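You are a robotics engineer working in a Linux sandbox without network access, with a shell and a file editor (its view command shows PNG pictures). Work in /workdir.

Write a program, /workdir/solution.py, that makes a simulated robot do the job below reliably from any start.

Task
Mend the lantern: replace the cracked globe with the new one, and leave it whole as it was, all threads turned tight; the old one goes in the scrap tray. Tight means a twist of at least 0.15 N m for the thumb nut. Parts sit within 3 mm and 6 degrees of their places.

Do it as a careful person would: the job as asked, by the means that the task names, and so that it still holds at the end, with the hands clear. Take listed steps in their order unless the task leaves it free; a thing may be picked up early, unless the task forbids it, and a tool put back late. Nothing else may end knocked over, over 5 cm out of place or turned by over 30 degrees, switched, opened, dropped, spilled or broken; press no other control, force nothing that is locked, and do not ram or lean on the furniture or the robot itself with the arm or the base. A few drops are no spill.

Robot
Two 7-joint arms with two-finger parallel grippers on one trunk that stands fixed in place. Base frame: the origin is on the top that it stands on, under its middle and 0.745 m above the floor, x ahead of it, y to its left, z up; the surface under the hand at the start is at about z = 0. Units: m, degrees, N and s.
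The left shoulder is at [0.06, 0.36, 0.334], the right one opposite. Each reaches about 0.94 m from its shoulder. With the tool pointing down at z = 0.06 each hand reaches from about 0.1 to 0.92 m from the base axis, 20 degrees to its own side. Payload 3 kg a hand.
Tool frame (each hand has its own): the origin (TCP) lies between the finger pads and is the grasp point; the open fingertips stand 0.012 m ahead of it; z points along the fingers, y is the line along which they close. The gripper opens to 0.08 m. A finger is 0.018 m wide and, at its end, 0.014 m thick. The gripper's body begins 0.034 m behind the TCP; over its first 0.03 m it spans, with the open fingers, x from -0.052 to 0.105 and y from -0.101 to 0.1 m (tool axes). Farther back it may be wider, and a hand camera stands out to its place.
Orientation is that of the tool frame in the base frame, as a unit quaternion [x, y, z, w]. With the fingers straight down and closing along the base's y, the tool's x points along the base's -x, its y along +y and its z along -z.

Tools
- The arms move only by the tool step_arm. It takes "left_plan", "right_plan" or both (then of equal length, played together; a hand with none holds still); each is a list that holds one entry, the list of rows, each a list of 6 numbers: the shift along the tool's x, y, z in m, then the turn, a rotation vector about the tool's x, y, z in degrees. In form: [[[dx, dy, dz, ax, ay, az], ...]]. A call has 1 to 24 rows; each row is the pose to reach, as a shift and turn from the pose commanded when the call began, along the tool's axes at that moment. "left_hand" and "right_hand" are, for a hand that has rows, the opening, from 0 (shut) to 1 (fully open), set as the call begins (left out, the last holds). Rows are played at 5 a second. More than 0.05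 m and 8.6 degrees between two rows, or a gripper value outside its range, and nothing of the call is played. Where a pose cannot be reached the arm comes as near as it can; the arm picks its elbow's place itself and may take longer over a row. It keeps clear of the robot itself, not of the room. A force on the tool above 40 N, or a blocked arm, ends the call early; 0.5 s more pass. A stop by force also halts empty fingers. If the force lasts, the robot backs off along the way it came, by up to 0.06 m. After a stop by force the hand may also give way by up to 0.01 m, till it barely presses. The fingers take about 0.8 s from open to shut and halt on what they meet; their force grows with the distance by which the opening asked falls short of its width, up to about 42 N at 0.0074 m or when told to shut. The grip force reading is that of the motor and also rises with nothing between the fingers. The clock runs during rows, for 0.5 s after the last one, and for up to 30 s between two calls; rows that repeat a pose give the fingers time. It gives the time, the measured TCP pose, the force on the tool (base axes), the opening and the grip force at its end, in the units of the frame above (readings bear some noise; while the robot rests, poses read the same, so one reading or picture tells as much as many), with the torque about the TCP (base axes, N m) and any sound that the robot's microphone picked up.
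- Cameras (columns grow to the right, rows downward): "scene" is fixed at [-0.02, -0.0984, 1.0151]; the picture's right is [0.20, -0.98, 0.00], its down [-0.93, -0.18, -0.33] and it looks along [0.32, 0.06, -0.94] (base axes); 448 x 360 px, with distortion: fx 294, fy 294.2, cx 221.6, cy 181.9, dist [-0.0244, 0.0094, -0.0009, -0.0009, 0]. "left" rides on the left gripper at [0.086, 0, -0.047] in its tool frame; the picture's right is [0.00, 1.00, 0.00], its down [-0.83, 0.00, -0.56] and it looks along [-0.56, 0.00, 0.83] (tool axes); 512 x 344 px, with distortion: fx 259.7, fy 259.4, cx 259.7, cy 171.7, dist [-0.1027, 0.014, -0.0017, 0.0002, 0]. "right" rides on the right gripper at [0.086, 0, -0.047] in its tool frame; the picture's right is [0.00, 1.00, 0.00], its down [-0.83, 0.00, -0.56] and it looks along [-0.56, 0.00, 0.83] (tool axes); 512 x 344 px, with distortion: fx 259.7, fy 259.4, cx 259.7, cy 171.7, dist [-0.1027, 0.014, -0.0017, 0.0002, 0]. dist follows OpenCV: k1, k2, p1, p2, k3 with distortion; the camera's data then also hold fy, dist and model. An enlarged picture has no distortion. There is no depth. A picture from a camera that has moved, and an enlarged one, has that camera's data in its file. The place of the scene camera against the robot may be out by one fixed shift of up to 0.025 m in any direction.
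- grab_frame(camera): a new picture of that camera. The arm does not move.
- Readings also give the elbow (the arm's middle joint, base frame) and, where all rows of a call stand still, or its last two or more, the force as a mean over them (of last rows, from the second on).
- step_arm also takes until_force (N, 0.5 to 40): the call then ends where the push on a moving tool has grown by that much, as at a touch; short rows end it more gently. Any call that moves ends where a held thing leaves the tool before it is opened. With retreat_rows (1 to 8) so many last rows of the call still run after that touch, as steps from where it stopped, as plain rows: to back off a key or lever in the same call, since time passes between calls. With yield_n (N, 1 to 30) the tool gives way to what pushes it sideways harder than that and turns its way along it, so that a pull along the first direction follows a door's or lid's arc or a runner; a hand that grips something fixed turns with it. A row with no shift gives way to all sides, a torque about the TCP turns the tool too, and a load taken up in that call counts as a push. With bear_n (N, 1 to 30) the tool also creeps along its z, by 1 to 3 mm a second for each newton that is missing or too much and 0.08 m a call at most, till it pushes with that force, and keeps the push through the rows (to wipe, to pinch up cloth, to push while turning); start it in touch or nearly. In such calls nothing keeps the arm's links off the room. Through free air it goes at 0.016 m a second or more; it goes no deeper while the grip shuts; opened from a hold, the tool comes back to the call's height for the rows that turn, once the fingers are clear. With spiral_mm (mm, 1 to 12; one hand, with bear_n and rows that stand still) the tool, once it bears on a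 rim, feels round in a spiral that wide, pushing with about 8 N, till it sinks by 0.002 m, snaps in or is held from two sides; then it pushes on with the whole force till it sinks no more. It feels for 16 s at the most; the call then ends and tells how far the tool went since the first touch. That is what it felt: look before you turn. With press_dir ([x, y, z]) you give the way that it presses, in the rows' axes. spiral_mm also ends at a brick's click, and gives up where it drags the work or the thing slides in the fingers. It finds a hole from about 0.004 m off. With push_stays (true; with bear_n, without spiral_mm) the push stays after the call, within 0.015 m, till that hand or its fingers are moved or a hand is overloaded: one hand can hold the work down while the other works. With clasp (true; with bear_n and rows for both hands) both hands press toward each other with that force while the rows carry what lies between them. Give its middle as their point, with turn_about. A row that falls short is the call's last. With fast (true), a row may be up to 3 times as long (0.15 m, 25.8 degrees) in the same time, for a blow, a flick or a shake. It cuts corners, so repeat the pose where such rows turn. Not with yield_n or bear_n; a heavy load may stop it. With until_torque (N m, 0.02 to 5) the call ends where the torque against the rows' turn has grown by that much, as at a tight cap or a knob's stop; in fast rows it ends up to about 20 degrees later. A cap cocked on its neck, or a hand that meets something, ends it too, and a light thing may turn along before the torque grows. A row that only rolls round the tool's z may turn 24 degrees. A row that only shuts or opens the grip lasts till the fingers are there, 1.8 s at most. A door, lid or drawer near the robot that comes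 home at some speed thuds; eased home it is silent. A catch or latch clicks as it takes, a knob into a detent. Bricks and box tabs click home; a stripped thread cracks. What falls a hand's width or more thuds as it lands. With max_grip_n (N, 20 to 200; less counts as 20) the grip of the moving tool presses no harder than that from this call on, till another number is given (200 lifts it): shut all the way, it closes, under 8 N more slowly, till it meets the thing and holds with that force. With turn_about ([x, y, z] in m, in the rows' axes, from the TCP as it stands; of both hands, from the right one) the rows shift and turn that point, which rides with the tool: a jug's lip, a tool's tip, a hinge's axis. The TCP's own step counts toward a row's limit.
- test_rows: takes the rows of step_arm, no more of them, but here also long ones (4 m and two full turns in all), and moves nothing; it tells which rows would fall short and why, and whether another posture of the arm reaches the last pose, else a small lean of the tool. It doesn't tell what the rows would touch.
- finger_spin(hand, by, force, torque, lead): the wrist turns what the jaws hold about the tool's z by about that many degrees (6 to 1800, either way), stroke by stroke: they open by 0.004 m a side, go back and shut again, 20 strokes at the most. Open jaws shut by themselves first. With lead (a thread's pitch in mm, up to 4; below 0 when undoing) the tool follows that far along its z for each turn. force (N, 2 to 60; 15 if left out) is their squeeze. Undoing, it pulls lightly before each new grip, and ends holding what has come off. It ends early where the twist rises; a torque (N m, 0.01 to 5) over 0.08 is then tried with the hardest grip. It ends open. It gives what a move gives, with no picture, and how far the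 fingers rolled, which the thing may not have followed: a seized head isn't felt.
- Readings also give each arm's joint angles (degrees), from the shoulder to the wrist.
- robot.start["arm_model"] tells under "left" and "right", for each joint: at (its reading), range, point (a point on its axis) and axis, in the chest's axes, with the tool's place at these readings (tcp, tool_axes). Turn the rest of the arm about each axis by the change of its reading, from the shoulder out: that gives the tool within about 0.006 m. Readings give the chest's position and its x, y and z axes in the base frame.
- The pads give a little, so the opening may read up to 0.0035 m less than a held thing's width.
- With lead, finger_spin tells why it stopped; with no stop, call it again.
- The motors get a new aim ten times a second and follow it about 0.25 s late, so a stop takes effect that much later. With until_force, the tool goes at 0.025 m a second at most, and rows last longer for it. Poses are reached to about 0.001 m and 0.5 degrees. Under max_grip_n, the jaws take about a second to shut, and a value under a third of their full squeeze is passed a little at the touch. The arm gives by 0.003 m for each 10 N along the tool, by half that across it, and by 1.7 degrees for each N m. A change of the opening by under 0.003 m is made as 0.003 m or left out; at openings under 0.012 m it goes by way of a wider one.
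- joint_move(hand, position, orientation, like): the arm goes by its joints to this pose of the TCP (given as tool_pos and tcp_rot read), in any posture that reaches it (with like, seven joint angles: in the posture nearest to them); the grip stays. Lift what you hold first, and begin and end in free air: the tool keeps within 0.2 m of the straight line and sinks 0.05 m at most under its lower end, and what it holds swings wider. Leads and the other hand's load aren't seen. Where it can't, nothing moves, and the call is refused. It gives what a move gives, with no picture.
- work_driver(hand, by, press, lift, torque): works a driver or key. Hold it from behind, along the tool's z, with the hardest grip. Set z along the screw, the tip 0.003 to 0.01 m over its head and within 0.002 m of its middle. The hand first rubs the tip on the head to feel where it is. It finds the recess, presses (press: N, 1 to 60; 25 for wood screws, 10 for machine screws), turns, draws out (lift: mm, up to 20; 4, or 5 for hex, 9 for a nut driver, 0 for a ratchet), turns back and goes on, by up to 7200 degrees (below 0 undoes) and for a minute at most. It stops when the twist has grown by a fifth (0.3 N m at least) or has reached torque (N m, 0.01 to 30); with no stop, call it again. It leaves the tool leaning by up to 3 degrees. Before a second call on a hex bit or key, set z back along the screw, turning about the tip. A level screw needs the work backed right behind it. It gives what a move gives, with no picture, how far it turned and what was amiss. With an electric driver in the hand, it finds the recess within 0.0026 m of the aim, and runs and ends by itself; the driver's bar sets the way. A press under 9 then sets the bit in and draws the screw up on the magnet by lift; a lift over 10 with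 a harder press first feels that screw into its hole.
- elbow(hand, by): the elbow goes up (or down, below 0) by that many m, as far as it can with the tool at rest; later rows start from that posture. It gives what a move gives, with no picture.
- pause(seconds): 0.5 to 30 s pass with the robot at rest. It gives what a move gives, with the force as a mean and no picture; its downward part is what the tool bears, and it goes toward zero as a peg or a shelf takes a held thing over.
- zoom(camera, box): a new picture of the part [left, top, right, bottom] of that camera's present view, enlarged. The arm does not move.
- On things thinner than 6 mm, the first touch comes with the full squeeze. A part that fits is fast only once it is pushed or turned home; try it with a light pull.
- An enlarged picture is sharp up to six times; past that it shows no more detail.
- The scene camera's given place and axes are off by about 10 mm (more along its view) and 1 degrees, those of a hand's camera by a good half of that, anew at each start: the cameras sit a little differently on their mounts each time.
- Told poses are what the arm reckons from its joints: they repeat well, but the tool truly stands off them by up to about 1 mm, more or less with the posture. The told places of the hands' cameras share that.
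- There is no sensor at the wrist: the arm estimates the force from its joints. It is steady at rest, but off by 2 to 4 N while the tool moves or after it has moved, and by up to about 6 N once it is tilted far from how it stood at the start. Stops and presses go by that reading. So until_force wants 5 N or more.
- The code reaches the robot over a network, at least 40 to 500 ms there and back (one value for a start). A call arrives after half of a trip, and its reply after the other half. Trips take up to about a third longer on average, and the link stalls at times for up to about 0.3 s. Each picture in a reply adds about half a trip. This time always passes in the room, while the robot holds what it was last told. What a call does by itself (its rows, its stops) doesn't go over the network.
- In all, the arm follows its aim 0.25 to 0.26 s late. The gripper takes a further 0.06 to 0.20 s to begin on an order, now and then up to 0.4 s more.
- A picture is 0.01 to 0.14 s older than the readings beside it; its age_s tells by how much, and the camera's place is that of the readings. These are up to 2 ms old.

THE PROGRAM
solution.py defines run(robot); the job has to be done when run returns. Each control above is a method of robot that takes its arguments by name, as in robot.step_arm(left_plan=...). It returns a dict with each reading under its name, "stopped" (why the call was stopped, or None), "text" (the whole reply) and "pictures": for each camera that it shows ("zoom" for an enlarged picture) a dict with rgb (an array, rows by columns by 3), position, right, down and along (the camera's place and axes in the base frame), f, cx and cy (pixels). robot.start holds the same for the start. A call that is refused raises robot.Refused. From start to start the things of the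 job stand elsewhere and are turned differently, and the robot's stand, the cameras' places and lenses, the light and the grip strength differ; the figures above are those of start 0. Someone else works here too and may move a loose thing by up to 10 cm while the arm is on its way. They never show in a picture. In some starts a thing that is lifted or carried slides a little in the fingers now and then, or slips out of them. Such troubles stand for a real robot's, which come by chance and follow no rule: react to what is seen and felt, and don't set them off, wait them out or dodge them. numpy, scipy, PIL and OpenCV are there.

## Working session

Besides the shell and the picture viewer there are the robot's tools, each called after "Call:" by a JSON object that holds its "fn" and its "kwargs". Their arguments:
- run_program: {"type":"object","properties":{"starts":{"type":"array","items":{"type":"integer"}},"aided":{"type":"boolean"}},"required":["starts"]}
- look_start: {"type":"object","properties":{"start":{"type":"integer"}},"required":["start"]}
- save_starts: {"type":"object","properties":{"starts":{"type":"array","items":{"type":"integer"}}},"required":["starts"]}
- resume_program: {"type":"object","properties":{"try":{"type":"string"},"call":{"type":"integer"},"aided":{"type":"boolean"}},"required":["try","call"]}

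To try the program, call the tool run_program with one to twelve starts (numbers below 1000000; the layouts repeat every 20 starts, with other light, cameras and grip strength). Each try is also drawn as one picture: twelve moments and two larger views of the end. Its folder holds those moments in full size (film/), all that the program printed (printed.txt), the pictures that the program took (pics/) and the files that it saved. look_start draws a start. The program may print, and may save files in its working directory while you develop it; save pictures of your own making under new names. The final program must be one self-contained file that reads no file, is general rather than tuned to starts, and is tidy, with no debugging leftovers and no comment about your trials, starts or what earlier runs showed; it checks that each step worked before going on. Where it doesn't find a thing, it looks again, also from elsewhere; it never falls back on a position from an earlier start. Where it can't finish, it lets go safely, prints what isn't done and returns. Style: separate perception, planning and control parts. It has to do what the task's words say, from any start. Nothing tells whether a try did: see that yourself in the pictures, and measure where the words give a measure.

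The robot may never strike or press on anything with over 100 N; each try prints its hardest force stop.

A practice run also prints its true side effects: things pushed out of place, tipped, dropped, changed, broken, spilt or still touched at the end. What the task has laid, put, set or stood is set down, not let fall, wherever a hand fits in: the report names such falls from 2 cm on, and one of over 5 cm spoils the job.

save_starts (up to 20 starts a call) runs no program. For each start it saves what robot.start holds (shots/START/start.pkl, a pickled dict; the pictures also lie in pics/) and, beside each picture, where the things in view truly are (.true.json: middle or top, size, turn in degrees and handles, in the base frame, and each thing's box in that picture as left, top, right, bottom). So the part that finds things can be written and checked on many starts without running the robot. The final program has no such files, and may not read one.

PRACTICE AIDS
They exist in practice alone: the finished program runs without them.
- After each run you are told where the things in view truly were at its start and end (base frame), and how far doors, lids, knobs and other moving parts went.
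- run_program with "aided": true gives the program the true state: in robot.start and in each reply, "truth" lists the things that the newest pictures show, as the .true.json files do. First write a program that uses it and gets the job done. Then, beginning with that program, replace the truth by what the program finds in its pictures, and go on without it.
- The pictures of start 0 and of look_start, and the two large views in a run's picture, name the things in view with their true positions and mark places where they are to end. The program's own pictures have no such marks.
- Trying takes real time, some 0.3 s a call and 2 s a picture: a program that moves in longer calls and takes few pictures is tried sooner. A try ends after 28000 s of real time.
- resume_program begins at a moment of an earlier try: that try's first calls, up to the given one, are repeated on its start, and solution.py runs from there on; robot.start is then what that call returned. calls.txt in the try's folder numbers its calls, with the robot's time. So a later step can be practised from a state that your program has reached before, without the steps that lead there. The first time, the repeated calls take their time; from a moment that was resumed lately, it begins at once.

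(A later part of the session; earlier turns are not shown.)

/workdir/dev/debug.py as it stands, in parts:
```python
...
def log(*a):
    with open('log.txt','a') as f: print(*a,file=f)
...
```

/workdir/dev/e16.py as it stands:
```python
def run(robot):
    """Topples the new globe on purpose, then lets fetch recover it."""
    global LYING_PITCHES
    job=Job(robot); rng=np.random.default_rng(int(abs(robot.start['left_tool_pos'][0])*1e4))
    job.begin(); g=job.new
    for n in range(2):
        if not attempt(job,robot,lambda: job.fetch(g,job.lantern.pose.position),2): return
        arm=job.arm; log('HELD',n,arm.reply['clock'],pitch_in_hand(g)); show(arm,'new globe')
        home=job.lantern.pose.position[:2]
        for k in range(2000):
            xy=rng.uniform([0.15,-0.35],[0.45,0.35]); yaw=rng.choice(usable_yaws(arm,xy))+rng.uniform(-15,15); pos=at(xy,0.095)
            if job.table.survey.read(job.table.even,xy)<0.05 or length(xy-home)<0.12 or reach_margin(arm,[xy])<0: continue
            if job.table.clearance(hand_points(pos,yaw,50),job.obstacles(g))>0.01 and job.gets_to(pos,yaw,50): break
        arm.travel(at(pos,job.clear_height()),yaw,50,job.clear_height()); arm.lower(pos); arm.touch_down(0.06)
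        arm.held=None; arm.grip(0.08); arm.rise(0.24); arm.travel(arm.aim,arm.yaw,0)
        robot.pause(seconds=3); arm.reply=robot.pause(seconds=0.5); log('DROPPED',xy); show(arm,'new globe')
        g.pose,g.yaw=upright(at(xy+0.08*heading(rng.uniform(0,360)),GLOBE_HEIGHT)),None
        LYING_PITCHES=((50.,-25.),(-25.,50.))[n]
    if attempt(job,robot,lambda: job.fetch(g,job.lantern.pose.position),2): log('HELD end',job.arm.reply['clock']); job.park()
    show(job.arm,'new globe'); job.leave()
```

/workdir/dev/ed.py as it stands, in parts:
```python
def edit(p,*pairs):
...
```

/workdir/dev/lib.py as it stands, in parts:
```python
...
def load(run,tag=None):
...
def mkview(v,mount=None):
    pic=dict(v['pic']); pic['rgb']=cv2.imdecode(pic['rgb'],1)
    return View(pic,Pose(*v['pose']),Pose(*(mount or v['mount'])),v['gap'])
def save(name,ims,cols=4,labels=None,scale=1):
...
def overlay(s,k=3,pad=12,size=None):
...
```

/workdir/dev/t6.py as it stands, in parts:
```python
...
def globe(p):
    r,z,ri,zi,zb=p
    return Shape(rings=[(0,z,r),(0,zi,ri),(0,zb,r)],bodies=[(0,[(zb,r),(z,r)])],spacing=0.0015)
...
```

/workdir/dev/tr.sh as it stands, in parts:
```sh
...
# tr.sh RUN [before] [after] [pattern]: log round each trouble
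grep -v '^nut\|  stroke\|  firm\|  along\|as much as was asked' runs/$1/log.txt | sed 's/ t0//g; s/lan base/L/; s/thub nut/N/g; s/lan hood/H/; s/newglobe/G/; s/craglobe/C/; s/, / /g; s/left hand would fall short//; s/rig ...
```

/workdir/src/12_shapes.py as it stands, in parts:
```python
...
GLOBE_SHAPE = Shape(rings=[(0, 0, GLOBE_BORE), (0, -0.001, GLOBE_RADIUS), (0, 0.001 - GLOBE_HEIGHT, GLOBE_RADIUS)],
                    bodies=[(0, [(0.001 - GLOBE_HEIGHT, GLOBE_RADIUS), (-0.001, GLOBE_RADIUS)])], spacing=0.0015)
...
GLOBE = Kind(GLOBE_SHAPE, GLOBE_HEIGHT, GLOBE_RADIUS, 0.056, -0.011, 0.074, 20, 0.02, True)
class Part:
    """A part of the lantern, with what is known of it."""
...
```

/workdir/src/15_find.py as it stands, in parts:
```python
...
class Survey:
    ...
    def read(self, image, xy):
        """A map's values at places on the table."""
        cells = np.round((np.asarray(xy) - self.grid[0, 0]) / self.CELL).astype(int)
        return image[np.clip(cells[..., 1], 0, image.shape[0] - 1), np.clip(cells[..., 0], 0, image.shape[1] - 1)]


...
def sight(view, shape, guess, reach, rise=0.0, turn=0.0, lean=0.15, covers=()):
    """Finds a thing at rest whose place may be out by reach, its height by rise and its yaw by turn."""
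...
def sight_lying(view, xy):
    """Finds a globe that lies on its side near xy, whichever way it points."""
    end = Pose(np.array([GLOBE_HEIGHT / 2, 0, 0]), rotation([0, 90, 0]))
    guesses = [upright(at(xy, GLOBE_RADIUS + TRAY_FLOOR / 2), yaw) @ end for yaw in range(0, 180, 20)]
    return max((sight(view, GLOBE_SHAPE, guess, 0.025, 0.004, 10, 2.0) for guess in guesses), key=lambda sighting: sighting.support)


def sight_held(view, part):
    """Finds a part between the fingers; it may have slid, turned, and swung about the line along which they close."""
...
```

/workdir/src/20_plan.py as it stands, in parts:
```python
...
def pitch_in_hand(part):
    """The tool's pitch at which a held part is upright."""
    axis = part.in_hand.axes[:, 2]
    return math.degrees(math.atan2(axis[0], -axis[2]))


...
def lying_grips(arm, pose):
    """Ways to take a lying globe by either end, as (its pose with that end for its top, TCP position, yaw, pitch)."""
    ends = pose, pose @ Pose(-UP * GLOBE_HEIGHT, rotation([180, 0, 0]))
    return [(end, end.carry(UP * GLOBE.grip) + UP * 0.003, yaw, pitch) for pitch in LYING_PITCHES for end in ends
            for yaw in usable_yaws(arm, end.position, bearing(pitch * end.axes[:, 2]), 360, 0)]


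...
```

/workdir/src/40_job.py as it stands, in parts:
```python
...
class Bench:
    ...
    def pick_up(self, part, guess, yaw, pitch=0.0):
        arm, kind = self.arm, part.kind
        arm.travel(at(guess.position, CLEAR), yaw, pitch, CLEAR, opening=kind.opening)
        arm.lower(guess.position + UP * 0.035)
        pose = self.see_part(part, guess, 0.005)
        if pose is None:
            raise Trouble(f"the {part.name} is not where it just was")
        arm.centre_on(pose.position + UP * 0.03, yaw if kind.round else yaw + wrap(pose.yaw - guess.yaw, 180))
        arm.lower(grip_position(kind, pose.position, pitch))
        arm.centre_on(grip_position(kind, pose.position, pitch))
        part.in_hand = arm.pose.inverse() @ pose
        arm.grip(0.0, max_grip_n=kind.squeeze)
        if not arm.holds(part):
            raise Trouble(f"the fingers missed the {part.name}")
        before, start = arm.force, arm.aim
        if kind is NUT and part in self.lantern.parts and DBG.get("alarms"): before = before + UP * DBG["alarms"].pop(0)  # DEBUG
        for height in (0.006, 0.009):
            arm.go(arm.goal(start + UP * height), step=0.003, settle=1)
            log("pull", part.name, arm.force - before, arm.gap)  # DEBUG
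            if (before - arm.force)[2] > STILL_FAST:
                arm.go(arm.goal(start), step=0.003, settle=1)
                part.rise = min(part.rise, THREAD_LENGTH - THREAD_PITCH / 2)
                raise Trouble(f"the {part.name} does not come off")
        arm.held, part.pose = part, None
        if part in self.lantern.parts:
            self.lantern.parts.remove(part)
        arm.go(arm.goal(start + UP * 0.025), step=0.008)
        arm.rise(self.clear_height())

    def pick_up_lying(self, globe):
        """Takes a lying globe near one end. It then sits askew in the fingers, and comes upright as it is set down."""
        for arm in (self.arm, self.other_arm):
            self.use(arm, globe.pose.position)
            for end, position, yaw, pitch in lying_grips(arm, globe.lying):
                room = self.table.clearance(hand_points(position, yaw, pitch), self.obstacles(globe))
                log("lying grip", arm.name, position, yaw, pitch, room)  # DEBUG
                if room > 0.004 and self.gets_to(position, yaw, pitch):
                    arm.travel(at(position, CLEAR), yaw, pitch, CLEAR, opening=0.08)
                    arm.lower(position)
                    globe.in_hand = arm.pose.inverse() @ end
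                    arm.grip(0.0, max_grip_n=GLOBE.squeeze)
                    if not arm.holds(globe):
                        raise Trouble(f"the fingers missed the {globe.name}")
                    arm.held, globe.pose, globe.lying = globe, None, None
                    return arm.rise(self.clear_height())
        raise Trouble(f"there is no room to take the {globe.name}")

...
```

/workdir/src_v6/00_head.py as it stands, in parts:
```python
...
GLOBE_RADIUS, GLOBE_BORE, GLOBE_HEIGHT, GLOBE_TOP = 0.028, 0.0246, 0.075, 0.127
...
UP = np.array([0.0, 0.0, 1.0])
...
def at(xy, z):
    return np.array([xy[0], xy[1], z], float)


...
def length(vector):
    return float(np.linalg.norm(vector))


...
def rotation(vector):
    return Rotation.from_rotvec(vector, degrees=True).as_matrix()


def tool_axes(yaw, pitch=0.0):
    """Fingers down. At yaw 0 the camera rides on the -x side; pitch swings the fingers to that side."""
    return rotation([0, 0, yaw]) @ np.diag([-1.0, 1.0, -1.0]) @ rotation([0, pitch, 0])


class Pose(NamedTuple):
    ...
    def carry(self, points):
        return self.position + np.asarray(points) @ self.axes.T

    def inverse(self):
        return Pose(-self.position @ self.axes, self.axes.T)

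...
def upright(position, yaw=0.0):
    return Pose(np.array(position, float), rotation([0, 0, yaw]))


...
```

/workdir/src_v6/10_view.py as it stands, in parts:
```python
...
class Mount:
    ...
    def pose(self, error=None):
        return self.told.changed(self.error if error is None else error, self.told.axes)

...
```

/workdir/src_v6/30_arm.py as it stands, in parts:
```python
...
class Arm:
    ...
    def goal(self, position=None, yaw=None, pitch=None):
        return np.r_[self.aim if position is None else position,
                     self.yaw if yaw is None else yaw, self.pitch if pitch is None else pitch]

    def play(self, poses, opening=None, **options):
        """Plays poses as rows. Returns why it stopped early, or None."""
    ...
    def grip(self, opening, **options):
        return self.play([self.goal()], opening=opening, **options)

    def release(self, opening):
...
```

```bash
cd /workdir; for s in 7 5 17; do echo == $s; grep -v "as much as\|^pull\|calibrate\|scores\|lantern?\|   test" runs/048_start$s/log.txt | sed 's/lan base[^|]*| //; s/| lan hood.*//' | cut -c1-190 | awk '!s[$0]++' | head -48; done
```

```text
== 7
  #14 [64] new globe sup 0.90 [238.8 300.6  78.8] yaw 0.0 tilt 0.2 
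grip new globe [0.2388 0.3006] (np.float64(120.0), 0.0)
  #15 [74] new globe sup 0.29 [237.1 300.6  80.8] yaw 0.0 tilt 0.1 
TROUBLE the new globe is not where it just was 74.2 
   truth newglobe [0.326, 0.258, 0.042] -154.0 t0 
  #16 [80] new globe sup 0.31 [246.7 309.3  76.9] yaw 0.0 tilt 0.1 
  #17 [80] lying sup 0.41 [232.9 301.5  19.3] yaw -31.8 tilt 90.1 
[0.2648 0.2818 0.0194] 148.2832591387554 0.0
   truth newglobe [0.326, 0.258, 0.042] -154.0 t0
  #21 [100] new globe sup 0.86 [326.3 257.9  78.9] yaw 0.0 tilt 0.2 
  #22 [102] new globe sup 0.90 [326.6 258.   79.1] yaw 0.0 tilt 0.2 
grip new globe [0.3266 0.258 ] (np.float64(120.0), 0.0)
  #23 [112] new globe sup 0.89 [326.7 257.7  78.9] yaw 0.0 tilt 0.2 
TROUBLE the fingers missed the new globe 119.1 
== 5
  #9 [36] new globe sup 0.84 [343.5 170.4  79.1] yaw 0.0 tilt 0.1 
grip new globe [0.3435 0.1704] (np.float64(-90.0), 0.0)
  #10 [47] new globe sup 0.83 [343.3 171.   79.1] yaw 0.0 tilt 0.0 
HELD 0 64.4 0.0
   truth newglobe [0.342, 0.17, 0.222] 151.0 t0
  ~[87.5] l [ 0.1861 -0.0959  0.0884] yaw -191 err [-0.  -0.3 10.4] F [-1.6, -1.7, -0.7] Tz 0.34 gap 0.0557 q7 -63.7 left hand out of reach, approached as far as the arm can {'left hand out 
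DROPPED [ 0.1857 -0.096 ]
   truth newglobe [0.157, -0.09, 0.028] 79.0 t90
  #11 [102] new globe sup 0.24 [232.5 -23.1  73. ] yaw 0.0 tilt 0.0 
  #12 [102] lying sup 0.32 [290.1 -13.8  40.3] yaw -153.4 tilt 90.5 
[ 0.2566 -0.0307  0.0407] 26.88233248670151 0.0
  #16 [126] new globe sup 0.30 [171.4 -79.2  73.6] yaw 0.0 tilt 0.1 
  #17 [126] lying sup 0.68 [195.3 -97.1  31.2] yaw 44.4 tilt 88.6 
[ 0.1585 -0.0904  0.0303] -10.252606299068017 1.0
  #18 [134] new globe sup 0.29 [170.8 -80.8  69.6] yaw 0.0 tilt 0.1 
  #19 [134] lying sup 0.82 [121.4 -82.5  33. ] yaw 87.9 tilt 89.5 
[ 0.1582 -0.0895  0.0327] 169.26549570040532 1.0
lying grip left [ 0.1322 -0.0846  0.0359] -190.73450429959468 50.0 0.12555882614627464
lying grip left [ 0.1842 -0.0944  0.0354] -10.734504299594674 50.0 -0.029737451773060218
lying grip left [ 0.1322 -0.0846  0.0359] -10.73450429959468 -25.0 0.11536529471893667
lying grip left [ 0.1842 -0.0944  0.0354] -190.73450429959465 -25.0 0.01696915842410668
  #20 [173] held new globe sup 0.85 [424.3 413.9 266.5] yaw -146.4 tilt 2.1 in hand [11.3 -0.1  5.5] pitch 67.7 gap 0.0547
spot [0.43  0.416] 30.0 None
  #21 [198] held new globe sup 0.92 [431.2 416.6  76.3] yaw -146.0 tilt 2.0 in hand [12.  -0.1  4. ] pitch 65.7 gap 0.0547
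down new globe True 1.3 [ 1.4 -1.2  0.9]
  #22 [201] new globe sup 1.00 [428.4 415.9  75.5] yaw -146.0 tilt 0.0 
  #23 [206] new globe sup 0.80 [428.5 415.3  75. ] yaw -146.0 tilt 0.1 
grip new globe [0.4285 0.4153] (np.float64(30.0), 0.0)
  #24 [217] new globe sup 0.88 [428.6 415.1  75.2] yaw -146.0 tilt 0.1 
HELD 1 230.6 -0.08131016501019063
   truth newglobe [0.429, 0.415, 0.223] -29.0 t180
DROPPED [0.1867 0.078 ]
   truth newglobe [0.173, 0.089, 0.028] 145.0 t90
  #30 [305] new globe sup 0.31 [106.2  59.1  71.6] yaw -0.0 tilt 0.0 
  #31 [305] lying sup 0.41 [ 68. 115.  24.] yaw 123.8 tilt 89.8 
[0.0895 0.0843 0.0238] 125.01985264404287 0.0
  #35 [324] new globe sup 0.37 [176.2  74.5  74.8] yaw -0.0 tilt 0.1 
  #36 [324] lying sup 0.71 [194.1 119.   30.9] yaw 19.5 tilt 88.3 
[0.1729 0.0881 0.0298] 55.51869463859804 0.9916635155677795
  #37 [331] new globe sup 0.39 [177.5  74.6  67.8] yaw -0.0 tilt 0.2 
  #38 [331] lying sup 0.77 [195.  119.2  32.2] yaw 127.9 tilt 88.9 
[0.1738 0.0883 0.0315] 55.56861383800684 1.0
lying grip right [0.1887 0.1102 0.035 ] 235.56861383800685 -25.0 0.05112403244112887
  #39 [382] held new globe sup 0.53 [ 550.9 -415.7  267.5] yaw -176.8 tilt 0.4 in hand [10.5 -0.5  4.8] pitch 63.8 gap 0.0547
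TROUBLE the new globe is not as it was in the fingers 381.5 
   truth newglobe [0.553, -0.415, 0.233] -146.0 t1 
   over the stand [  0.3315   0.2102   0.2581 120.      64.0415] 0.0
   over the stand [  0.3315   0.2262   0.2581 120.      64.0415] 0.0
== 17
  #14 [69] new globe sup 0.89 [266.7 186.3  78.8] yaw 0.0 tilt 0.2 
grip new globe [0.2667 0.1863] (np.float64(120.0), 0.0)
  #15 [80] new globe sup 0.87 [267.1 185.3  78.3] yaw 0.0 tilt 0.2 
HELD 0 98.2 0.09914141188606211
   truth newglobe [0.266, 0.185, 0.225] 20.0 t0
DROPPED [ 0.3414 -0.0347]
   truth newglobe [0.33, -0.039, 0.028] 1.0 t90
  #16 [156] new globe sup 0.23 [ 286.8 -127.    78.5] yaw 0.0 tilt 0.0 
  #17 [156] lying sup 0.32 [ 312.2 -113.8   40.5] yaw 10.0 tilt 89.2 
[ 0.2752 -0.12    0.04  ] 9.52180143571999 0.0
  #21 [180] new globe sup 0.20 [330.  -31.6  75.2] yaw -0.0 tilt 0.0 
  #22 [180] lying sup 0.77 [329.2  -1.3  29.8] yaw 112.0 tilt 89.5 
[ 0.3294 -0.0388  0.0294] 90.2883789032306 1.0
  #23 [188] new globe sup 0.24 [330.3 -38.8  59.9] yaw 0.0 tilt 0.0 
  #24 [188] lying sup 0.77 [329.5  -1.6  29.9] yaw 125.0 tilt 89.3 
[ 0.3297 -0.0391  0.0295] 90.27917120251225 1.0
lying grip left [ 0.3298 -0.0656  0.0321] -89.72082879748775 50.0 -0.05571838857097555
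lying grip left [ 0.3296 -0.0126  0.0328] -89.72082879748777 -25.0 0.018134432541573303
TROUBLE the fingers missed the new globe 215.4 
   truth newglobe [0.33, -0.039, 0.028] 1.0 t90 
  #25 [222] new globe sup 0.18 [333.  -48.9  61.9] yaw -0.0 tilt 0.0 
  #26 [222] lying sup 0.76 [332.1  -1.9  29.5] yaw 116.7 tilt 89.3 
[ 0.3326 -0.0394  0.0291] 90.71121363239367 1.0
   truth newglobe [0.332, -0.039, 0.028] 1.0 t90
lying grip left [ 0.3329 -0.0659  0.0317] -89.28878636760633 50.0 -0.052219590119945
lying grip left [ 0.3323 -0.0129  0.0324] -89.28878636760635 -25.0 0.016968826530696028
TROUBLE the fingers missed the new globe 249.2 
   truth newglobe [0.332, -0.039, 0.028] 1.0 t90 
```

```bash
cd /workdir && for s in 14 19 2; do echo == $s; grep -v "^pull\|calibrate\|scores\|lantern?\|   test\|new globe sup\|^grip\|^spot" runs/048_start$s/log.txt | sed 's/lan base[^|]*| //; s/| lan hood.*//' | cut -c1-190 | awk '!s[$0]++' | head -48; done
```

```text
== 14
HELD 0 82.8 -0.11416854815234817
   truth newglobe [0.254, 0.124, 0.222] -169.0 t0
  ~[111.4] r [ 0.1605 -0.0131  0.0622] yaw 87 err [-0.1 -0.2  0.3] F [4.3, 2.0, -0.1] Tz -0.21 gap 0.0559 q7 0.4 stopped in row 24 (right hand): the force on the tool changed by as much as w
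DROPPED [ 0.1605 -0.0127]
   truth newglobe [0.166, -0.019, 0.028] 176.0 t90
  #17 [125] lying sup 0.31 [112.1  19.1  38.5] yaw -94.4 tilt 90.3 
[ 0.1088 -0.0183  0.0387] 85.05077386035576 0.0
  #22 [146] lying sup 0.70 [169.   18.1  29.5] yaw 74.5 tilt 89.1 
[ 0.1658 -0.0192  0.029 ] 85.19393519719266 1.0
  #24 [152] lying sup 0.72 [169.   17.7  30.2] yaw 17.6 tilt 89.3 
[ 0.1659 -0.0196  0.0298] 85.26213971277991 1.0
lying grip right [0.1681 0.0068 0.0331] 85.26213971277991 50.0 0.09429305198822888
  ~[208.0] r [ 0.4286 -0.42    0.0637] yaw 60 err [ 0.7 -0.1  5.1] F [-0.8, 1.2, 4.0] Tz -0.04 gap 0.0549 q7 -103.7 stopped in row 18 (right hand): the force on the tool changed by as much a
down new globe True 0.4 [-0.8  1.2  4. ]
HELD 1 241.1 -0.2138524507152921
   truth newglobe [0.43, -0.416, 0.223] 139.0 t0
  ~[270.2] r [0.3296 0.1342 0.0655] yaw 119 err [0.2 1.  4.2] F [4.1, -0.1, -0.1] Tz -0.04 gap 0.0549 q7 -26.0 stopped in row 21 (right hand): the force on the tool changed by as much as was
DROPPED [0.3294 0.1336]
   truth newglobe [0.335, 0.127, 0.032] -151.0 t90
  #31 [284] lying sup 0.26 [283.1 234.2  26.2] yaw -13.2 tilt 92.3 
[0.3196 0.2258 0.0278] 166.9789122380226 0.0
  #36 [302] lying sup 0.86 [316.8 159.4  33.1] yaw -113.9 tilt 90.8 
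[0.3346 0.1264 0.0336] 118.34122948401296 1.0
  #38 [309] lying sup 0.86 [316.8 159.6  33.2] yaw -72.0 tilt 90.6 
[0.3347 0.1267 0.0336] 118.59861846385121 1.0
lying grip right [0.3474 0.1034 0.0369] 118.59861846385121 -25.0 -0.005972775756620566
lying grip right [0.322  0.15   0.0363] 118.59861846385118 50.0 0.09628264204469139
  ~[364.8] r [ 0.4292 -0.4194  0.0647] yaw 60 err [ 0.4 -0.3  5.5] F [-0.3, -0.6, 3.0] Tz 0.04 gap 0.0549 q7 -96.5 stopped in row 20 (right hand): the force on the tool changed by as much as
down new globe True 0.4 [-0.3 -0.6  3. ]
TROUBLE the fingers missed the new globe 388.9 
   truth newglobe [0.431, -0.416, 0.038] 139.0 t0 
HELD end 418.7
  ~[445.0] r [0.2213 0.1126 0.0685] yaw 120 err [-0.3  0.3  9.5] F [1.6, 1.1, 2.4] Tz 0.03 gap 0.0558 q7 -52.6 stopped in row 11 (right hand): the force on the tool changed by as much as was
down new globe True 4.7 [1.6 1.1 2.4]
   truth newglobe [0.222, 0.112, 0.042] -100.0 t0
== 19
HELD 0 79.4 0.0993399015360552
   truth newglobe [0.246, 0.117, 0.223] 27.0 t0
  ~[107.2] r [0.3339 0.2549 0.0668] yaw 201 err [0.  0.3 4.9] F [0.8, -1.2, 4.6] Tz 0.3 gap 0.0559 q7 -50.2 stopped in row 21 (right hand): the force on the tool changed by as much as was as
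DROPPED [0.3337 0.2548]
   truth newglobe [0.342, 0.249, 0.032] 112.0 t90
  #17 [122] lying sup 0.33 [397.7 295.2  19.1] yaw -173.9 tilt 90.2 
[0.3606 0.2898 0.0193] 8.26944841554058 0.3067457675933838
  ~[130.1] r [0.3613 0.2885 0.332 ] yaw -15 err [   1.3   38.5 -118. ] F [1.5, -1.8, 1.1] Tz 0.13 gap 0.0799 q7 12.3 right hand out of reach, approached as far as the arm can {'right hand ou
TROUBLE the right arm was stopped: right hand out of reach, approached as far as the arm can 130.1 
   truth newglobe [0.342, 0.249, 0.032] 112.0 t90 
  #19 [135] lying sup 0.32 [331.8 376.4  36.2] yaw 108.8 tilt 89.7 
[0.3443 0.3411 0.036 ] 109.55628601551925 0.0
  #24 [154] lying sup 0.75 [377.5 263.   33.9] yaw 19.0 tilt 88.6 
[0.3426 0.2493 0.033 ] 21.338435727667886 1.0
  #26 [159] lying sup 0.72 [377.9 263.1  32.7] yaw 9.4 tilt 90.0 
[0.3431 0.2492 0.0327] 21.759598927951473 1.0
lying grip right [0.3677 0.259  0.0357] 21.759598927951473 50.0 0.11781236246936368
lying grip right [0.3184 0.2393 0.0356] 201.75959892795146 50.0 0.1120438092900614
  ~[210.3] r [0.2733 0.1591 0.0674] yaw 180 err [ 0.3 -0.2  8.6] F [0.1, -0.8, -0.1] Tz 0.19 gap 0.0559 q7 -148.7 stopped in row 13 (right hand): the force on the tool changed by as much as 
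down new globe True 3.5 [ 0.1 -0.8 -0.1]
HELD 1 238.9 0.45767398678036136
   truth newglobe [0.27, 0.16, 0.223] 71.0 t0
  ~[266.4] r [0.2699 0.1538 0.066 ] yaw 222 err [-0.3  0.   4.1] F [0.8, -1.3, 2.0] Tz 0.44 gap 0.0559 q7 -16.3 stopped in row 22 (right hand): the force on the tool changed by as much as wa
DROPPED [0.27   0.1534]
   truth newglobe [0.268, 0.164, 0.032] 130.0 t90
  #33 [280] lying sup 0.29 [333.5 118.9  27.2] yaw 39.9 tilt 89.5 
[0.3046 0.095  0.0269] 39.530002869906184 0.0
  #38 [298] lying sup 0.83 [298.  187.5  35.5] yaw 106.2 tilt 88.6 
[0.269  0.1637 0.0346] 39.32729435609316 1.0
  #40 [303] lying sup 0.79 [298.3 186.2  35.6] yaw 101.2 tilt 88.5 
[0.2694 0.1624 0.0346] 39.394118846483146 1.0
lying grip right [0.2898 0.1792 0.0383] 219.39411884648314 -25.0 0.11762444906835053
  ~[337.6] r [0.4402 0.3515 0.2532] yaw 180 err [ 0.9 -0.2 54.9] F [2.2, -0.9, 1.5] Tz 0.26 gap 0.0548 q7 -68.4 right hand out of reach, approached as far as the arm can {'right hand out of 
TROUBLE something is in the way of the right hand 337.6 
   truth newglobe [0.447, 0.351, 0.226] 101.0 t179 
   over the stand [  0.414   -0.4242   0.2637 -90.      67.2355] 0.0
  ~[371.8] r [ 0.4144 -0.4233  0.0652] yaw -90 err [-0.1  0.2  6.5] F [-1.3, -2.3, 2.1] Tz 0.23 gap 0.0548 q7 2.5 stopped in row 15 (right hand): the force on the tool changed by as much as 
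down new globe True 1.5 [-1.3 -2.3  2.1]
HELD end 401.9
  ~[428.4] r [0.3349 0.2404 0.0676] yaw 120 err [0.7 0.6 8.6] F [1.4, -1.9, 1.8] Tz 0.1 gap 0.0548 q7 -61.3 stopped in row 16 (right hand): the force on the tool changed by as much as was as
down new globe True 4.3 [ 1.4 -1.9  1.8]
   truth newglobe [0.334, 0.241, 0.042] -49.0 t180
== 2
HELD 0 89.6 0.1414393336957744
   truth newglobe [0.212, 0.204, 0.223] 73.0 t0
  ~[121.4] r [0.188  0.0288 0.0613] yaw 53 err [0.  0.5 6.3] F [0.9, 1.7, -1.4] Tz 0.19 gap 0.0559 q7 17.1 stopped in row 4 (right hand): the force on the tool changed by as much as was aske
DROPPED [0.1879 0.0286]
   truth newglobe [0.179, 0.024, 0.028] -36.0 t90
  #17 [136] lying sup 0.36 [155.   88.8  21.7] yaw -130.7 tilt 90.1 
[0.1327 0.0586 0.0218] 53.638871133256224 0.0
  #22 [157] lying sup 0.69 [202.2  54.2  31.1] yaw 7.7 tilt 88.5 
[0.1797 0.0242 0.0301] 53.11388661607246 1.0
  #24 [164] lying sup 0.81 [202.9  53.9  32.2] yaw -19.1 tilt 88.9 
[0.1803 0.0239 0.0315] 53.03513018689658 1.0
lying grip right [0.1962 0.0451 0.035 ] 53.03513018689657 50.0 0.016330450057593218
  ~[218.2] r [0.3496 0.2985 0.0696] yaw 90 err [ 0.4  0.1 10. ] F [-0.5, -2.0, 0.0] Tz -0.15 gap 0.0548 q7 -50.0 stopped in row 14 (right hand): the force on the tool changed by as much as w
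down new globe True 4.4 [-0.5 -2.   0. ]
HELD 1 253.2 0.08069701680199301
   truth newglobe [0.35, 0.303, 0.222] 34.0 t0
  ~[284.0] r [0.2752 0.215  0.0656] yaw -21 err [0.1 0.2 4.3] F [1.5, -0.5, 0.3] Tz 0.12 gap 0.0549 q7 41.0 stopped in row 22 (right hand): the force on the tool changed by as much as was as
DROPPED [0.2747 0.2147]
   truth newglobe [0.27, 0.217, 0.032] -111.0 t90
  #31 [302] lying sup 0.35 [166.2 261.   23.8] yaw 156.3 tilt 89.9 
[0.2009 0.2469 0.0237] 157.96496412460192 0.009395379573106766
  #36 [322] lying sup 0.93 [235.3 231.3  33.1] yaw 45.6 tilt 90.8 
[0.2701 0.2172 0.0336] 157.91649623716782 1.0
  #38 [328] lying sup 0.75 [236.3 231.1  33.7] yaw 89.1 tilt 89.4 
[0.2711 0.2172 0.0333] 158.20100394152027 1.0
lying grip right [0.2465 0.227  0.0366] -21.79899605847974 -25.0 0.1415069855921584
lying grip right [0.2957 0.2074 0.0361] 158.20100394152027 -25.0 0.037243666304517586
  ~[386.3] r [0.1879 0.0194 0.067 ] yaw 120 err [ 0.2 -0.5  6.1] F [-1.0, -2.4, 0.3] Tz 0.6 gap 0.0548 q7 -8.3 stopped in row 18 (right hand): the force on the tool changed by as much as was
down new globe True 1.1 [-1.  -2.4  0.3]
HELD end 418.8
  ~[444.6] r [0.3656 0.3045 0.0684] yaw 120 err [-0.1  0.3  8.8] F [-0.6, -1.5, -0.4] Tz 0.35 gap 0.055 q7 -51.0 stopped in row 14 (right hand): the force on the tool changed by as much as w
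down new globe True 4.5 [-0.6 -1.5 -0.4]
   truth newglobe [0.366, 0.304, 0.042] -116.0 t0
```

```bash
cd /workdir && tail -6 runs/048_start7/calls.txt; echo; awk '$2>205 && $2<220' runs/048_start17/calls.txt; echo; awk '$2>380 && $2<392' runs/048_start14/calls.txt; echo; awk '$2>74 && $2<84' runs/048_start2/calls.txt; grep -l "fingers missed\|do not turn" runs/0*/printed.txt; head -3 runs/048_start7/calls.txt
```

```text
68 109.2 s step_arm
69 112.3 s step_arm
70 112.5 s zoom
71 113.9 s step_arm
72 118.2 s step_arm
73 119.1 s step_arm

94 209.0 s step_arm
95 213.9 s step_arm
96 215.4 s step_arm
97 216.6 s step_arm

180 381.9 s step_arm
181 382.2 s zoom
182 383.7 s step_arm
183 388.0 s step_arm
184 388.9 s step_arm
185 390.0 s step_arm

46 74.5 s step_arm
47 74.8 s zoom
48 76.3 s step_arm
49 77.4 s step_arm
50 81.8 s step_arm
51 83.2 s step_arm
runs/048_start14/printed.txt
runs/048_start17/printed.txt
runs/048_start7/printed.txt
1 1.2 s step_arm
2 2.3 s step_arm
3 6.5 s joint_move
```

```bash
cd /workdir && for s in 7 14 17 2; do awk -v s=$s '$4=="test_rows"{n++; t+=$2-p} {p=$2} END{print s, "trip", t/n}' runs/048_start$s/calls.txt; done; tail -5 runs/048_start17/calls.txt; grep -v "^pull\|calibrate\|scores\|lantern?" runs/048_start5/log.txt | sed -n '/#39/,$p' | grep "#\|TROUBLE" | cut -c1-160 | head; grep -c "   test" runs/048_start5/log.txt; grep "   test" runs/048_start5/log.txt | sed 's/.*(row/(row/' | cut -c1-60 | sed 's/[0-9]//g' | sort | uniq -c | sort -rn | head -5
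cat > dev/t49.py <<'E'
exec(open('/workdir/dev/lib.py').read())
ims=[];lab=[]
vs=load('048_start5','spot')
for v in vs[:4]:
    w=mkview(v); p=Part('g',GLOBE,'white',0,0); p.in_hand=Pose(np.array([0.0105,-0.0005,0.0048]),tool_axes(0,64).T)
    s=sight_held(w,p); ims.append(overlay(s,size=(320,260))); lab.append('%d %.2f'%(v['n'],s.support))
save('my/t49.png',ims,cols=4,labels=lab)
E
python3 dev/t49.py
```

```text
7 trip 0.842857
14 trip 1.15862
17 trip 1.93529
2 trip 0.885366
104 231.3 s step_arm
105 237.0 s step_arm
106 242.6 s step_arm
107 247.6 s step_arm
108 249.2 s step_arm
  #39 [382] held new globe sup 0.53 [ 550.9 -415.7  267.5] yaw -176.8 tilt 0.4 in hand [10.5 -0.5  4.8] pitch 63.8 gap 0.0547
TROUBLE the new globe is not as it was in the fingers 381.5 
  #40 [401] held new globe sup 0.50 [ 583.8 -414.8  266.9] yaw -176.7 tilt 0.4 in hand [10.8 -0.4  4.7] pitch 64.1 gap 0.0547
TROUBLE the new globe is not as it was in the fingers 400.6 
  #41 [419] held new globe sup 0.51 [ 568.4 -383.6  265.3] yaw -176.9 tilt 0.4 in hand [10.5 -0.5  4.9] pitch 63.7 gap 0.0547
178
    120 (row : the arm would meet the other arm; short by . m a
     15 (row : the arm would meet the robot's body; short by .
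     14 (row : the arm is stretched; short by . m and . degr
     11 (row : the arm would meet the other arm; short by . m an
     11 (row : the arm is stretched; short by . m and . degre
```

View /workdir/my/t49.png

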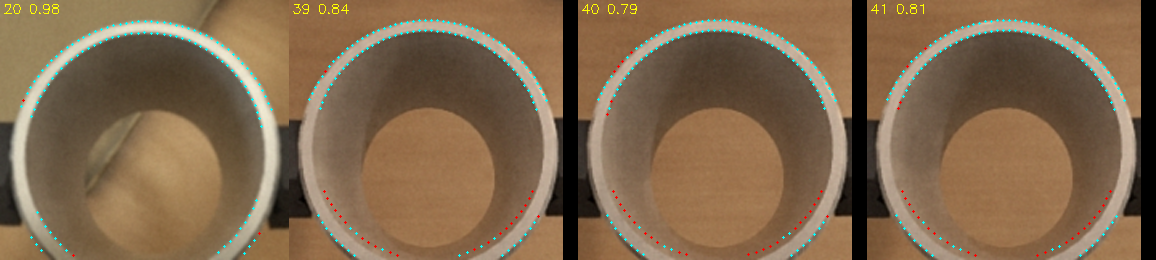

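```bash
cd /workdir && cat >> dev/t49.py <<'E'
for v in vs[1:4]:
  for z in (-0.003,0,0.0048):
    w=mkview(v); p=Part('g',GLOBE,'white',0,0); p.in_hand=Pose(np.array([0.0112,0,z]),tool_axes(0,64).T)
    s=sight_held(w,p); p.in_hand=w.carrier.inverse()@s.pose; print(v['n'],z,round(s.support,2),p.in_hand.position*1000,pitch_in_hand(p))
for run in ('048_start5','048_start17','048_start2','048_start19','048_start14'):
  for v in load(run,'lying'):
    o=[o for o in v['truth'] or [] if o['name']=='new globe']
    if not o or length(np.array(o[0]['centre'][:2])-v['pose'][0][:2])>0.03: continue
    c=np.array(o[0]['centre']); w=mkview(v); end = Pose(np.array([GLOBE_HEIGHT / 2, 0, 0]), rotation([0, 90, 0])); r=[]
    for rise,lean in ((0.004,2.0),(0.0,0.15),(0.001,0.5)):
        s=max((sight(w,GLOBE_SHAPE,upright(at(c,0.03),o[0]['yaw']+t)@end,0.005,rise,3,lean) for t in(90,-90)),key=lambda s:s.support)
        r.append('%.2f %s'%(s.support,np.round((s.pose.carry(-UP*GLOBE_HEIGHT/2)-c)*1000,1)))
    print(run,c[2],*r)
E
python3 dev/t49.py
```

```text
39 -0.003 0.94 [13.3658  0.1789  2.439 ] 66.41139701791334
39 0 0.95 [13.2953  0.1813  2.4335] 66.08066293183012
39 0.0048 0.95 [13.3618  0.1825  2.4426] 66.40532645996126
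40 -0.003 0.95 [13.2396  0.1837  2.4453] 65.84939778443699
40 0 0.95 [13.2846  0.1857  2.4591] 66.09774181710944
40 0.0048 0.79 [12.5694  0.2586  4.0859] 68.21034254593788
41 -0.003 0.93 [13.3315  0.1796  2.4494] 66.26589369627241
41 0 0.92 [13.2843  0.1793  2.4352] 66.00699586584552
41 0.0048 0.93 [13.3257  0.1811  2.4519] 66.26223783986984
048_start5 0.028 0.81 [1.4 0.2 4.1] 0.73 [ 0.5 -0.5  1.5] 0.77 [ 0.5 -0.6  1.3]
048_start5 0.028 0.69 [ 1.  -0.2  2.6] 0.73 [ 0.2 -0.3  1.6] 0.73 [ 0.2 -0.4  1.4]
048_start5 0.028 0.76 [-0.1 -0.4  0.9] 0.78 [-0.  -0.6  1.4] 0.76 [-0.  -0.3  0.9]
048_start5 0.028 0.79 [ 0.8 -0.7  3.5] 0.68 [ 0.3 -0.   1.4] 0.76 [ 0.2 -0.   1.1]
048_start17 0.028 0.85 [-0.6  0.3  1.5] 0.80 [-0.6  0.4  1.7] 0.84 [-0.6  0.3  1.5]
048_start17 0.028 0.84 [-0.3  0.1  1.7] 0.79 [-0.3  0.1  1.8] 0.82 [-0.3  0.   1.7]
048_start17 0.028 0.82 [ 0.6 -0.3  1.2] 0.74 [ 0.6 -0.5  1.2] 0.83 [ 0.6 -0.3  1.2]
048_start2 0.028 0.78 [0.8 0.8 1.1] 0.76 [0.8 0.7 1.4] 0.79 [0.8 0.8 1.2]
048_start2 0.028 0.72 [1.3 0.3 2.8] 0.73 [0.9 0.5 1.6] 0.69 [ 0.7 -0.   2.1]
048_start2 0.032 0.93 [0.  0.3 1.4] 0.68 [-0.6  1.  -0.5] 0.89 [-0.   0.4  1.1]
048_start2 0.032 0.79 [0.2 0.7 0.6] 0.71 [-0.   1.1 -0.6] 0.80 [0.2 0.8 0.3]
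048_start19 0.032 0.81 [0.8 0.2 1.4] 0.66 [ 0.   0.7 -0.8] 0.79 [0.8 0.3 1.1]
048_start19 0.032 0.80 [ 1.  -0.1  1.4] 0.64 [ 0.5  0.4 -0.8] 0.75 [0.6 0.1 0.4]
048_start19 0.032 0.82 [ 0.9 -0.3  2.6] 0.65 [ 0.6  1.  -1.1] 0.75 [0.5 0.3 0.5]
048_start19 0.032 0.74 [ 1.2 -1.5  2.2] 0.59 [ 0.7 -0.6 -0.7] 0.73 [ 1.  -0.9  0.4]
048_start14 0.028 0.83 [0.  0.3 1.7] 0.72 [0.  0.6 1.4] 0.81 [0.  0.3 1.6]
048_start14 0.028 0.88 [ 0.  -0.1  2.4] 0.74 [-0.1  0.4  1.4] 0.86 [-0.1  0.   1.8]
048_start14 0.032 0.88 [-0.4 -0.6  1.6] 0.64 [-0.5  0.3 -0.6] 0.87 [-0.4 -0.6  1.4]
048_start14 0.032 0.87 [-0.3 -0.3  1.8] 0.59 [-0.6  0.4 -0.7] 0.84 [-0.3 -0.3  1.4]
```

```bash
cd /workdir && python3 - <<'E'
from dev.ed import edit
edit('src/15_find.py',("guess, 0.025, 0.004, 10, 2.0)","guess, 0.025, 0.001, 10, 0.5)"))
edit('src/20_plan.py',("end.carry(UP * GLOBE.grip) + UP * 0.003","end.carry(UP * GLOBE.grip) + UP * 0.001"))
edit('src/30_arm.py',("""        return self.play([self.goal()], opening=opening, **options)
""",'''        """Moves the fingers, and gives them time even if they start late."""
        return self.play([self.goal()] * 6, opening=opening, **options)
'''))
edit('src/40_job.py',
("""                    globe.in_hand = arm.pose.inverse() @ end
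                    arm.grip(0.0, max_grip_n=GLOBE.squeeze)
""","""                    globe.in_hand = Pose(position, tool_axes(yaw, pitch)).inverse() @ end
                    arm.grip(0.0, max_grip_n=GLOBE.squeeze)
                    log("lying gripped", arm.gap, arm.force, arm.reply["clock"])  # DEBUG
"""),
("""        arm.grip(0.0, max_grip_n=kind.squeeze)
""","""        clock = arm.reply["clock"]  # DEBUG
        arm.grip(0.0, max_grip_n=kind.squeeze)
        log("gripped", arm.gap, arm.force, round(arm.reply["clock"] - clock, 1))  # DEBUG
"""))
E
sed -i 's/job.lantern.pose.position),2)/job.lantern.pose.position),4)/' dev/e16.py; ./build.sh dev/e16.py
```

```text
built
```

Call:
{"fn": "run_program", "kwargs": {"starts": [5,7,17], "aided": true}}

```text
start 5: the program ran to its end; ended at 415 s after 187 calls; force stops 0; side effects: none; picture: runs/049_start5/film.png
truly, at the start (base frame, m): lantern base middle [0.355, -0.013, 0.071], turned -60.0 degrees; new globe middle [0.343, 0.171, 0.042], turned 151.0 degrees; lantern hood middle [0.355, -0.013, 0.143], turned -60.0 degrees; thumb nut middle [0.331, 0.028, 0.139], turned -60.0 degrees; thumb nut middle [0.379, -0.055, 0.139], turned -60.0 degrees; cracked globe middle [0.355, -0.013, 0.09], turned -60.0 degrees; scrap tray top [0.28, -0.227, 0.004], turned -72.0 degrees; scrap tray middle [0.28, -0.227, 0.015], turned -72.0 degrees; leaflet middle [0.575, 0.03, 0.133], turned -90.0 degrees; small tier middle [0.33, -0.47, 0.013], turned -93.0 degrees; parts tray middle [0.316, 0.253, 0.008], turned -93.0 degrees
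truly, at the end (base frame, m): lantern base middle [0.355, -0.013, 0.071], turned -60.0 degrees; new globe middle [0.333, 0.208, 0.042], turned 86.0 degrees; lantern hood middle [0.355, -0.013, 0.143], turned -60.0 degrees; thumb nut middle [0.331, 0.028, 0.139], turned -60.0 degrees; thumb nut middle [0.379, -0.055, 0.139], turned -60.0 degrees; cracked globe middle [0.355, -0.013, 0.09], turned -60.0 degrees; scrap tray top [0.28, -0.227, 0.004], turned -72.0 degrees; leaflet middle [0.575, 0.03, 0.133], turned -90.0 degrees; parts tray middle [0.316, 0.253, 0.008], turned -93.0 degrees

start 7: the program ran to its end; ended at 231 s after 115 calls; force stops 0; side effects: none; picture: runs/049_start7/film.png
truly, at the start (base frame, m): lantern base middle [0.224, 0.066, 0.071], turned -127.0 degrees; new globe middle [0.239, 0.301, 0.042], turned -155.0 degrees; lantern hood middle [0.224, 0.066, 0.143], turned -127.0 degrees; thumb nut middle [0.253, 0.104, 0.139], turned -127.0 degrees; thumb nut middle [0.195, 0.028, 0.139], turned -127.0 degrees; cracked globe middle [0.224, 0.066, 0.09], turned -127.0 degrees; scrap tray top [0.257, -0.166, 0.004], turned -114.0 degrees; leaflet middle [0.547, 0.077, 0.133], turned -90.0 degrees; parts tray middle [0.28, 0.316, 0.008], turned -93.0 degrees; blue pyjama shorts middle [0.846, 0.049, 0.034], its own corners (two of the hem, then the upper outer ends) [[0.892, 0.038, 0.001], [0.883, 0.168, 0.001], [0.779, 0.167, 0.006], [0.753, 0.019, 0.002]], the middle of its top edge [0.826, 0.124, 0.001], 18% lying open
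truly, at the end (base frame, m): lantern base middle [0.224, 0.066, 0.071], turned -127.0 degrees; new globe middle [0.423, -0.2, 0.028], turned -84.0 degrees; lantern hood middle [0.224, 0.066, 0.143], turned -127.0 degrees; thumb nut middle [0.253, 0.104, 0.139], turned -127.0 degrees; thumb nut middle [0.195, 0.028, 0.139], turned -127.0 degrees; cracked globe middle [0.224, 0.066, 0.09], turned -127.0 degrees; scrap tray top [0.257, -0.166, 0.004], turned -114.0 degrees
Trouble: there is no room to take the new globe
Trouble: there is no room to take the new globe
Trouble: there is no room to take the new globe
Trouble: there is no room to take the new globe

start 17: the program ran to its end; ended at 492 s after 223 calls; force stops 0; side effects: none; picture: runs/049_start17/film.png
truly, at the start (base frame, m): lantern base middle [0.255, -0.122, 0.071], turned -88.0 degrees; new globe middle [0.266, 0.186, 0.042], turned 21.0 degrees; lantern hood middle [0.255, -0.122, 0.143], turned -88.0 degrees; thumb nut middle [0.253, -0.074, 0.139], turned -88.0 degrees; thumb nut middle [0.257, -0.17, 0.139], turned -88.0 degrees; cracked globe middle [0.255, -0.122, 0.09], turned -88.0 degrees; scrap tray top [0.274, -0.33, 0.004], turned -90.0 degrees; leaflet middle [0.557, -0.036, 0.133], turned -94.0 degrees; small tier middle [0.33, -0.57, 0.013], turned -93.0 degrees; scrap tray middle [0.274, -0.33, 0.015], turned -90.0 degrees; parts tray middle [0.288, 0.2, 0.008], turned -92.0 degrees
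truly, at the end (base frame, m):
```

```bash
cd /workdir; for s in 5 17; do echo == $s; grep "gripped\|HELD\|DROP\|TROUBLE\|held new\|^down\|lying grip" runs/049_start$s/log.txt | cut -c1-150; tail -1 runs/049_start$s/log.txt; done; grep -A14 DROPPED runs/049_start7/log.txt | head -3;  grep "lying grip\|   test" runs/049_start7/log.txt | tail -12 | sed 's/would fall short.*(row/(row/' | cut -c1-170
```

```text
== 5
gripped 0.0557 [-0.3 -1.5 -1.8] 1.9
HELD 0 62.9 -0.08069822764311341
DROPPED [ 0.1857 -0.096 ]
lying grip left [ 0.1288 -0.0848  0.0324] -191.05206683606661 50.0 0.12908410453143576
lying grip left [ 0.1809 -0.095   0.032 ] -11.052066836066603 50.0 -0.03015433433683428
lying grip left [ 0.1288 -0.0848  0.0324] -11.052066836066608 -25.0 0.11941945861319464
lying grip left [ 0.1809 -0.095   0.032 ] -191.0520668360666 -25.0 0.01968927355816641
lying gripped 0.055 [ 1.7 -2.   0.1] 153.4
  #20 [164] held new globe sup 0.97 [425.3 414.8 266.2] yaw -150.2 tilt 1.0 in hand [11.6 -0.1  0. ] pitch 66.2 gap 0.055
  #21 [188] held new globe sup 0.98 [429.9 415.3  75.7] yaw -149.9 tilt 0.1 in hand [11.6 -0.1  0.1] pitch 66.1 gap 0.055
down new globe True 0.7 [ 0.6 -1.2  1.1]
gripped 0.0554 [ 0.8 -1.9 -0.5] 2.0
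HELD 1 222.3 0.11061179659272982
DROPPED [0.3751 0.3132]
lying grip left [0.404  0.3188 0.0343] -135.71549827792882 -25.0 0.015612496949731396
lying gripped 0.0547 [ 0.2 -1.9 -1.1] 314.1
  #34 [323] held new globe sup 0.98 [175.9 -79.4 267.8] yaw 29.8 tilt 0.3 in hand [11.5 -0.1 -2. ] pitch 65.1 gap 0.0547
  #35 [347] held new globe sup 0.93 [173.7 -79.6  75.5] yaw 30.2 tilt 0.2 in hand [11.6 -0.1 -2. ] pitch 65.3 gap 0.0547
down new globe True 0.5 [ 1.5 -3.8  0.3]
gripped 0.055 [-0.4 -2.1 -0.4] 2.0
HELD end 380.8
  #39 [385] held new globe sup 0.80 [332.7 208.3 260.6] yaw 120.6 tilt 0.2 in hand [  0.3  -0.1 -10.9] pitch 0.1 gap 0.055
  #40 [406] held new globe sup 0.83 [333.5 208.8  79.7] yaw 120.4 tilt 0.5 in hand [  0.7  -0.1 -11.3] pitch 0.4 gap 0.055
down new globe True 4.7 [-0.3 -2.1  0.7]
   truth newglobe [0.333, 0.208, 0.042] 86.0 t180
== 17
gripped 0.0552 [-0.1 -0.8  0.2] 2.5
HELD 0 126.2 0.057511830613883
DROPPED [ 0.3414 -0.0347]
lying grip left [ 0.327  -0.0625  0.03  ] -88.67103490070254 50.0 -0.0578054939527164
lying grip left [ 0.3258 -0.0095  0.0304] -88.67103490070254 -25.0 0.01918076394540469
lying gripped 0.0546 [-0.5 -0.7 -0.7] 232.9
  #32 [240] held new globe sup 0.71 [426.  383.4 265.8] yaw 179.8 tilt 1.5 in hand [10.9 -0.4  0.1] pitch 66.1 gap 0.0546
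  #33 [265] held new globe sup 0.80 [429.9 383.8  74.5] yaw -179.6 tilt 1.2 in hand [11.1 -0.4  0.1] pitch 67.5 gap 0.0546
down new globe True -0.5 [ 2.1 -1.9 -1.8]
gripped 0.055 [ 0.9 -0.7 -1.3] 2.1
HELD 1 300.6 0.22929740265859172
DROPPED [0.3155 0.1656]
lying grip left [0.3196 0.1993 0.034 ] -103.08110941081746 -25.0 0.06725283166331188
lying gripped 0.0554 [-0.2  1.4 -0.4] 393.8
  #46 [400] held new globe sup 0.93 [366.4 258.3 266.9] yaw 60.2 tilt 1.7 in hand [10.7 -0.2 -2.1] pitch 66.1 gap 0.0552
  #47 [424] held new globe sup 0.92 [365.8 256.9  79.7] yaw 60.1 tilt 0.2 in hand [10.7 -0.2 -2. ] pitch 66.0 gap 0.0552
down new globe True 4.7 [-2.  -1.7 -0.4]
gripped 0.0559 [ 0.1 -1.7 -0.9] 2.0
HELD end 458.6
  #51 [462] held new globe sup 0.75 [366.6 255.5 260.1] yaw 120.0 tilt 0.2 in hand [  0.   -0.3 -10.8] pitch -0.1 gap 0.0559
  #52 [484] held new globe sup 0.85 [365.8 257.   78.8] yaw 120.5 tilt 0.3 in hand [  0.2  -0.3 -11.1] pitch -0.0 gap 0.0559
down new globe True 3.8 [-2.2 -1.2  1.2]
   truth 
DROPPED [ 0.4143 -0.1882]
   truth newglobe [0.423, -0.2, 0.028] -84.0 t90
  #16 [136] new globe sup 0.30 [ 483.5 -247.8   77.7] yaw -0.0 tilt 0.0 
lying grip left [ 0.4496 -0.1964  0.03  ] 6.980156564696431 50.0 -0.01
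lying grip left [ 0.397  -0.2029  0.0302] -173.01984343530359 50.0 -0.02602912706046282
lying grip left [ 0.4496 -0.1964  0.03  ] -173.01984343530359 -25.0 -0.01
lying grip left [ 0.397  -0.2029  0.0302] 6.980156564696438 -25.0 -0.02120487150750708
lying grip left [ 0.4496 -0.1977  0.0304] 7.138016545116824 50.0 -0.01
lying grip left [ 0.3971 -0.2043  0.0301] -172.8619834548832 50.0 -0.02651607980149667
lying grip left [ 0.4496 -0.1977  0.0304] -172.8619834548832 -25.0 -0.01
lying grip left [ 0.3971 -0.2043  0.0301] 7.138016545116831 -25.0 -0.020256481673881357
lying grip right [ 0.4496 -0.1977  0.0304] 7.138016545116824 50.0 -0.01
lying grip right [ 0.3971 -0.2043  0.0301] 187.1380165451168 50.0 -0.026516079801496673
lying grip right [ 0.4496 -0.1977  0.0304] 187.1380165451168 -25.0 -0.01
lying grip right [ 0.3971 -0.2043  0.0301] 7.138016545116831 -25.0 -0.020256481673881357
```

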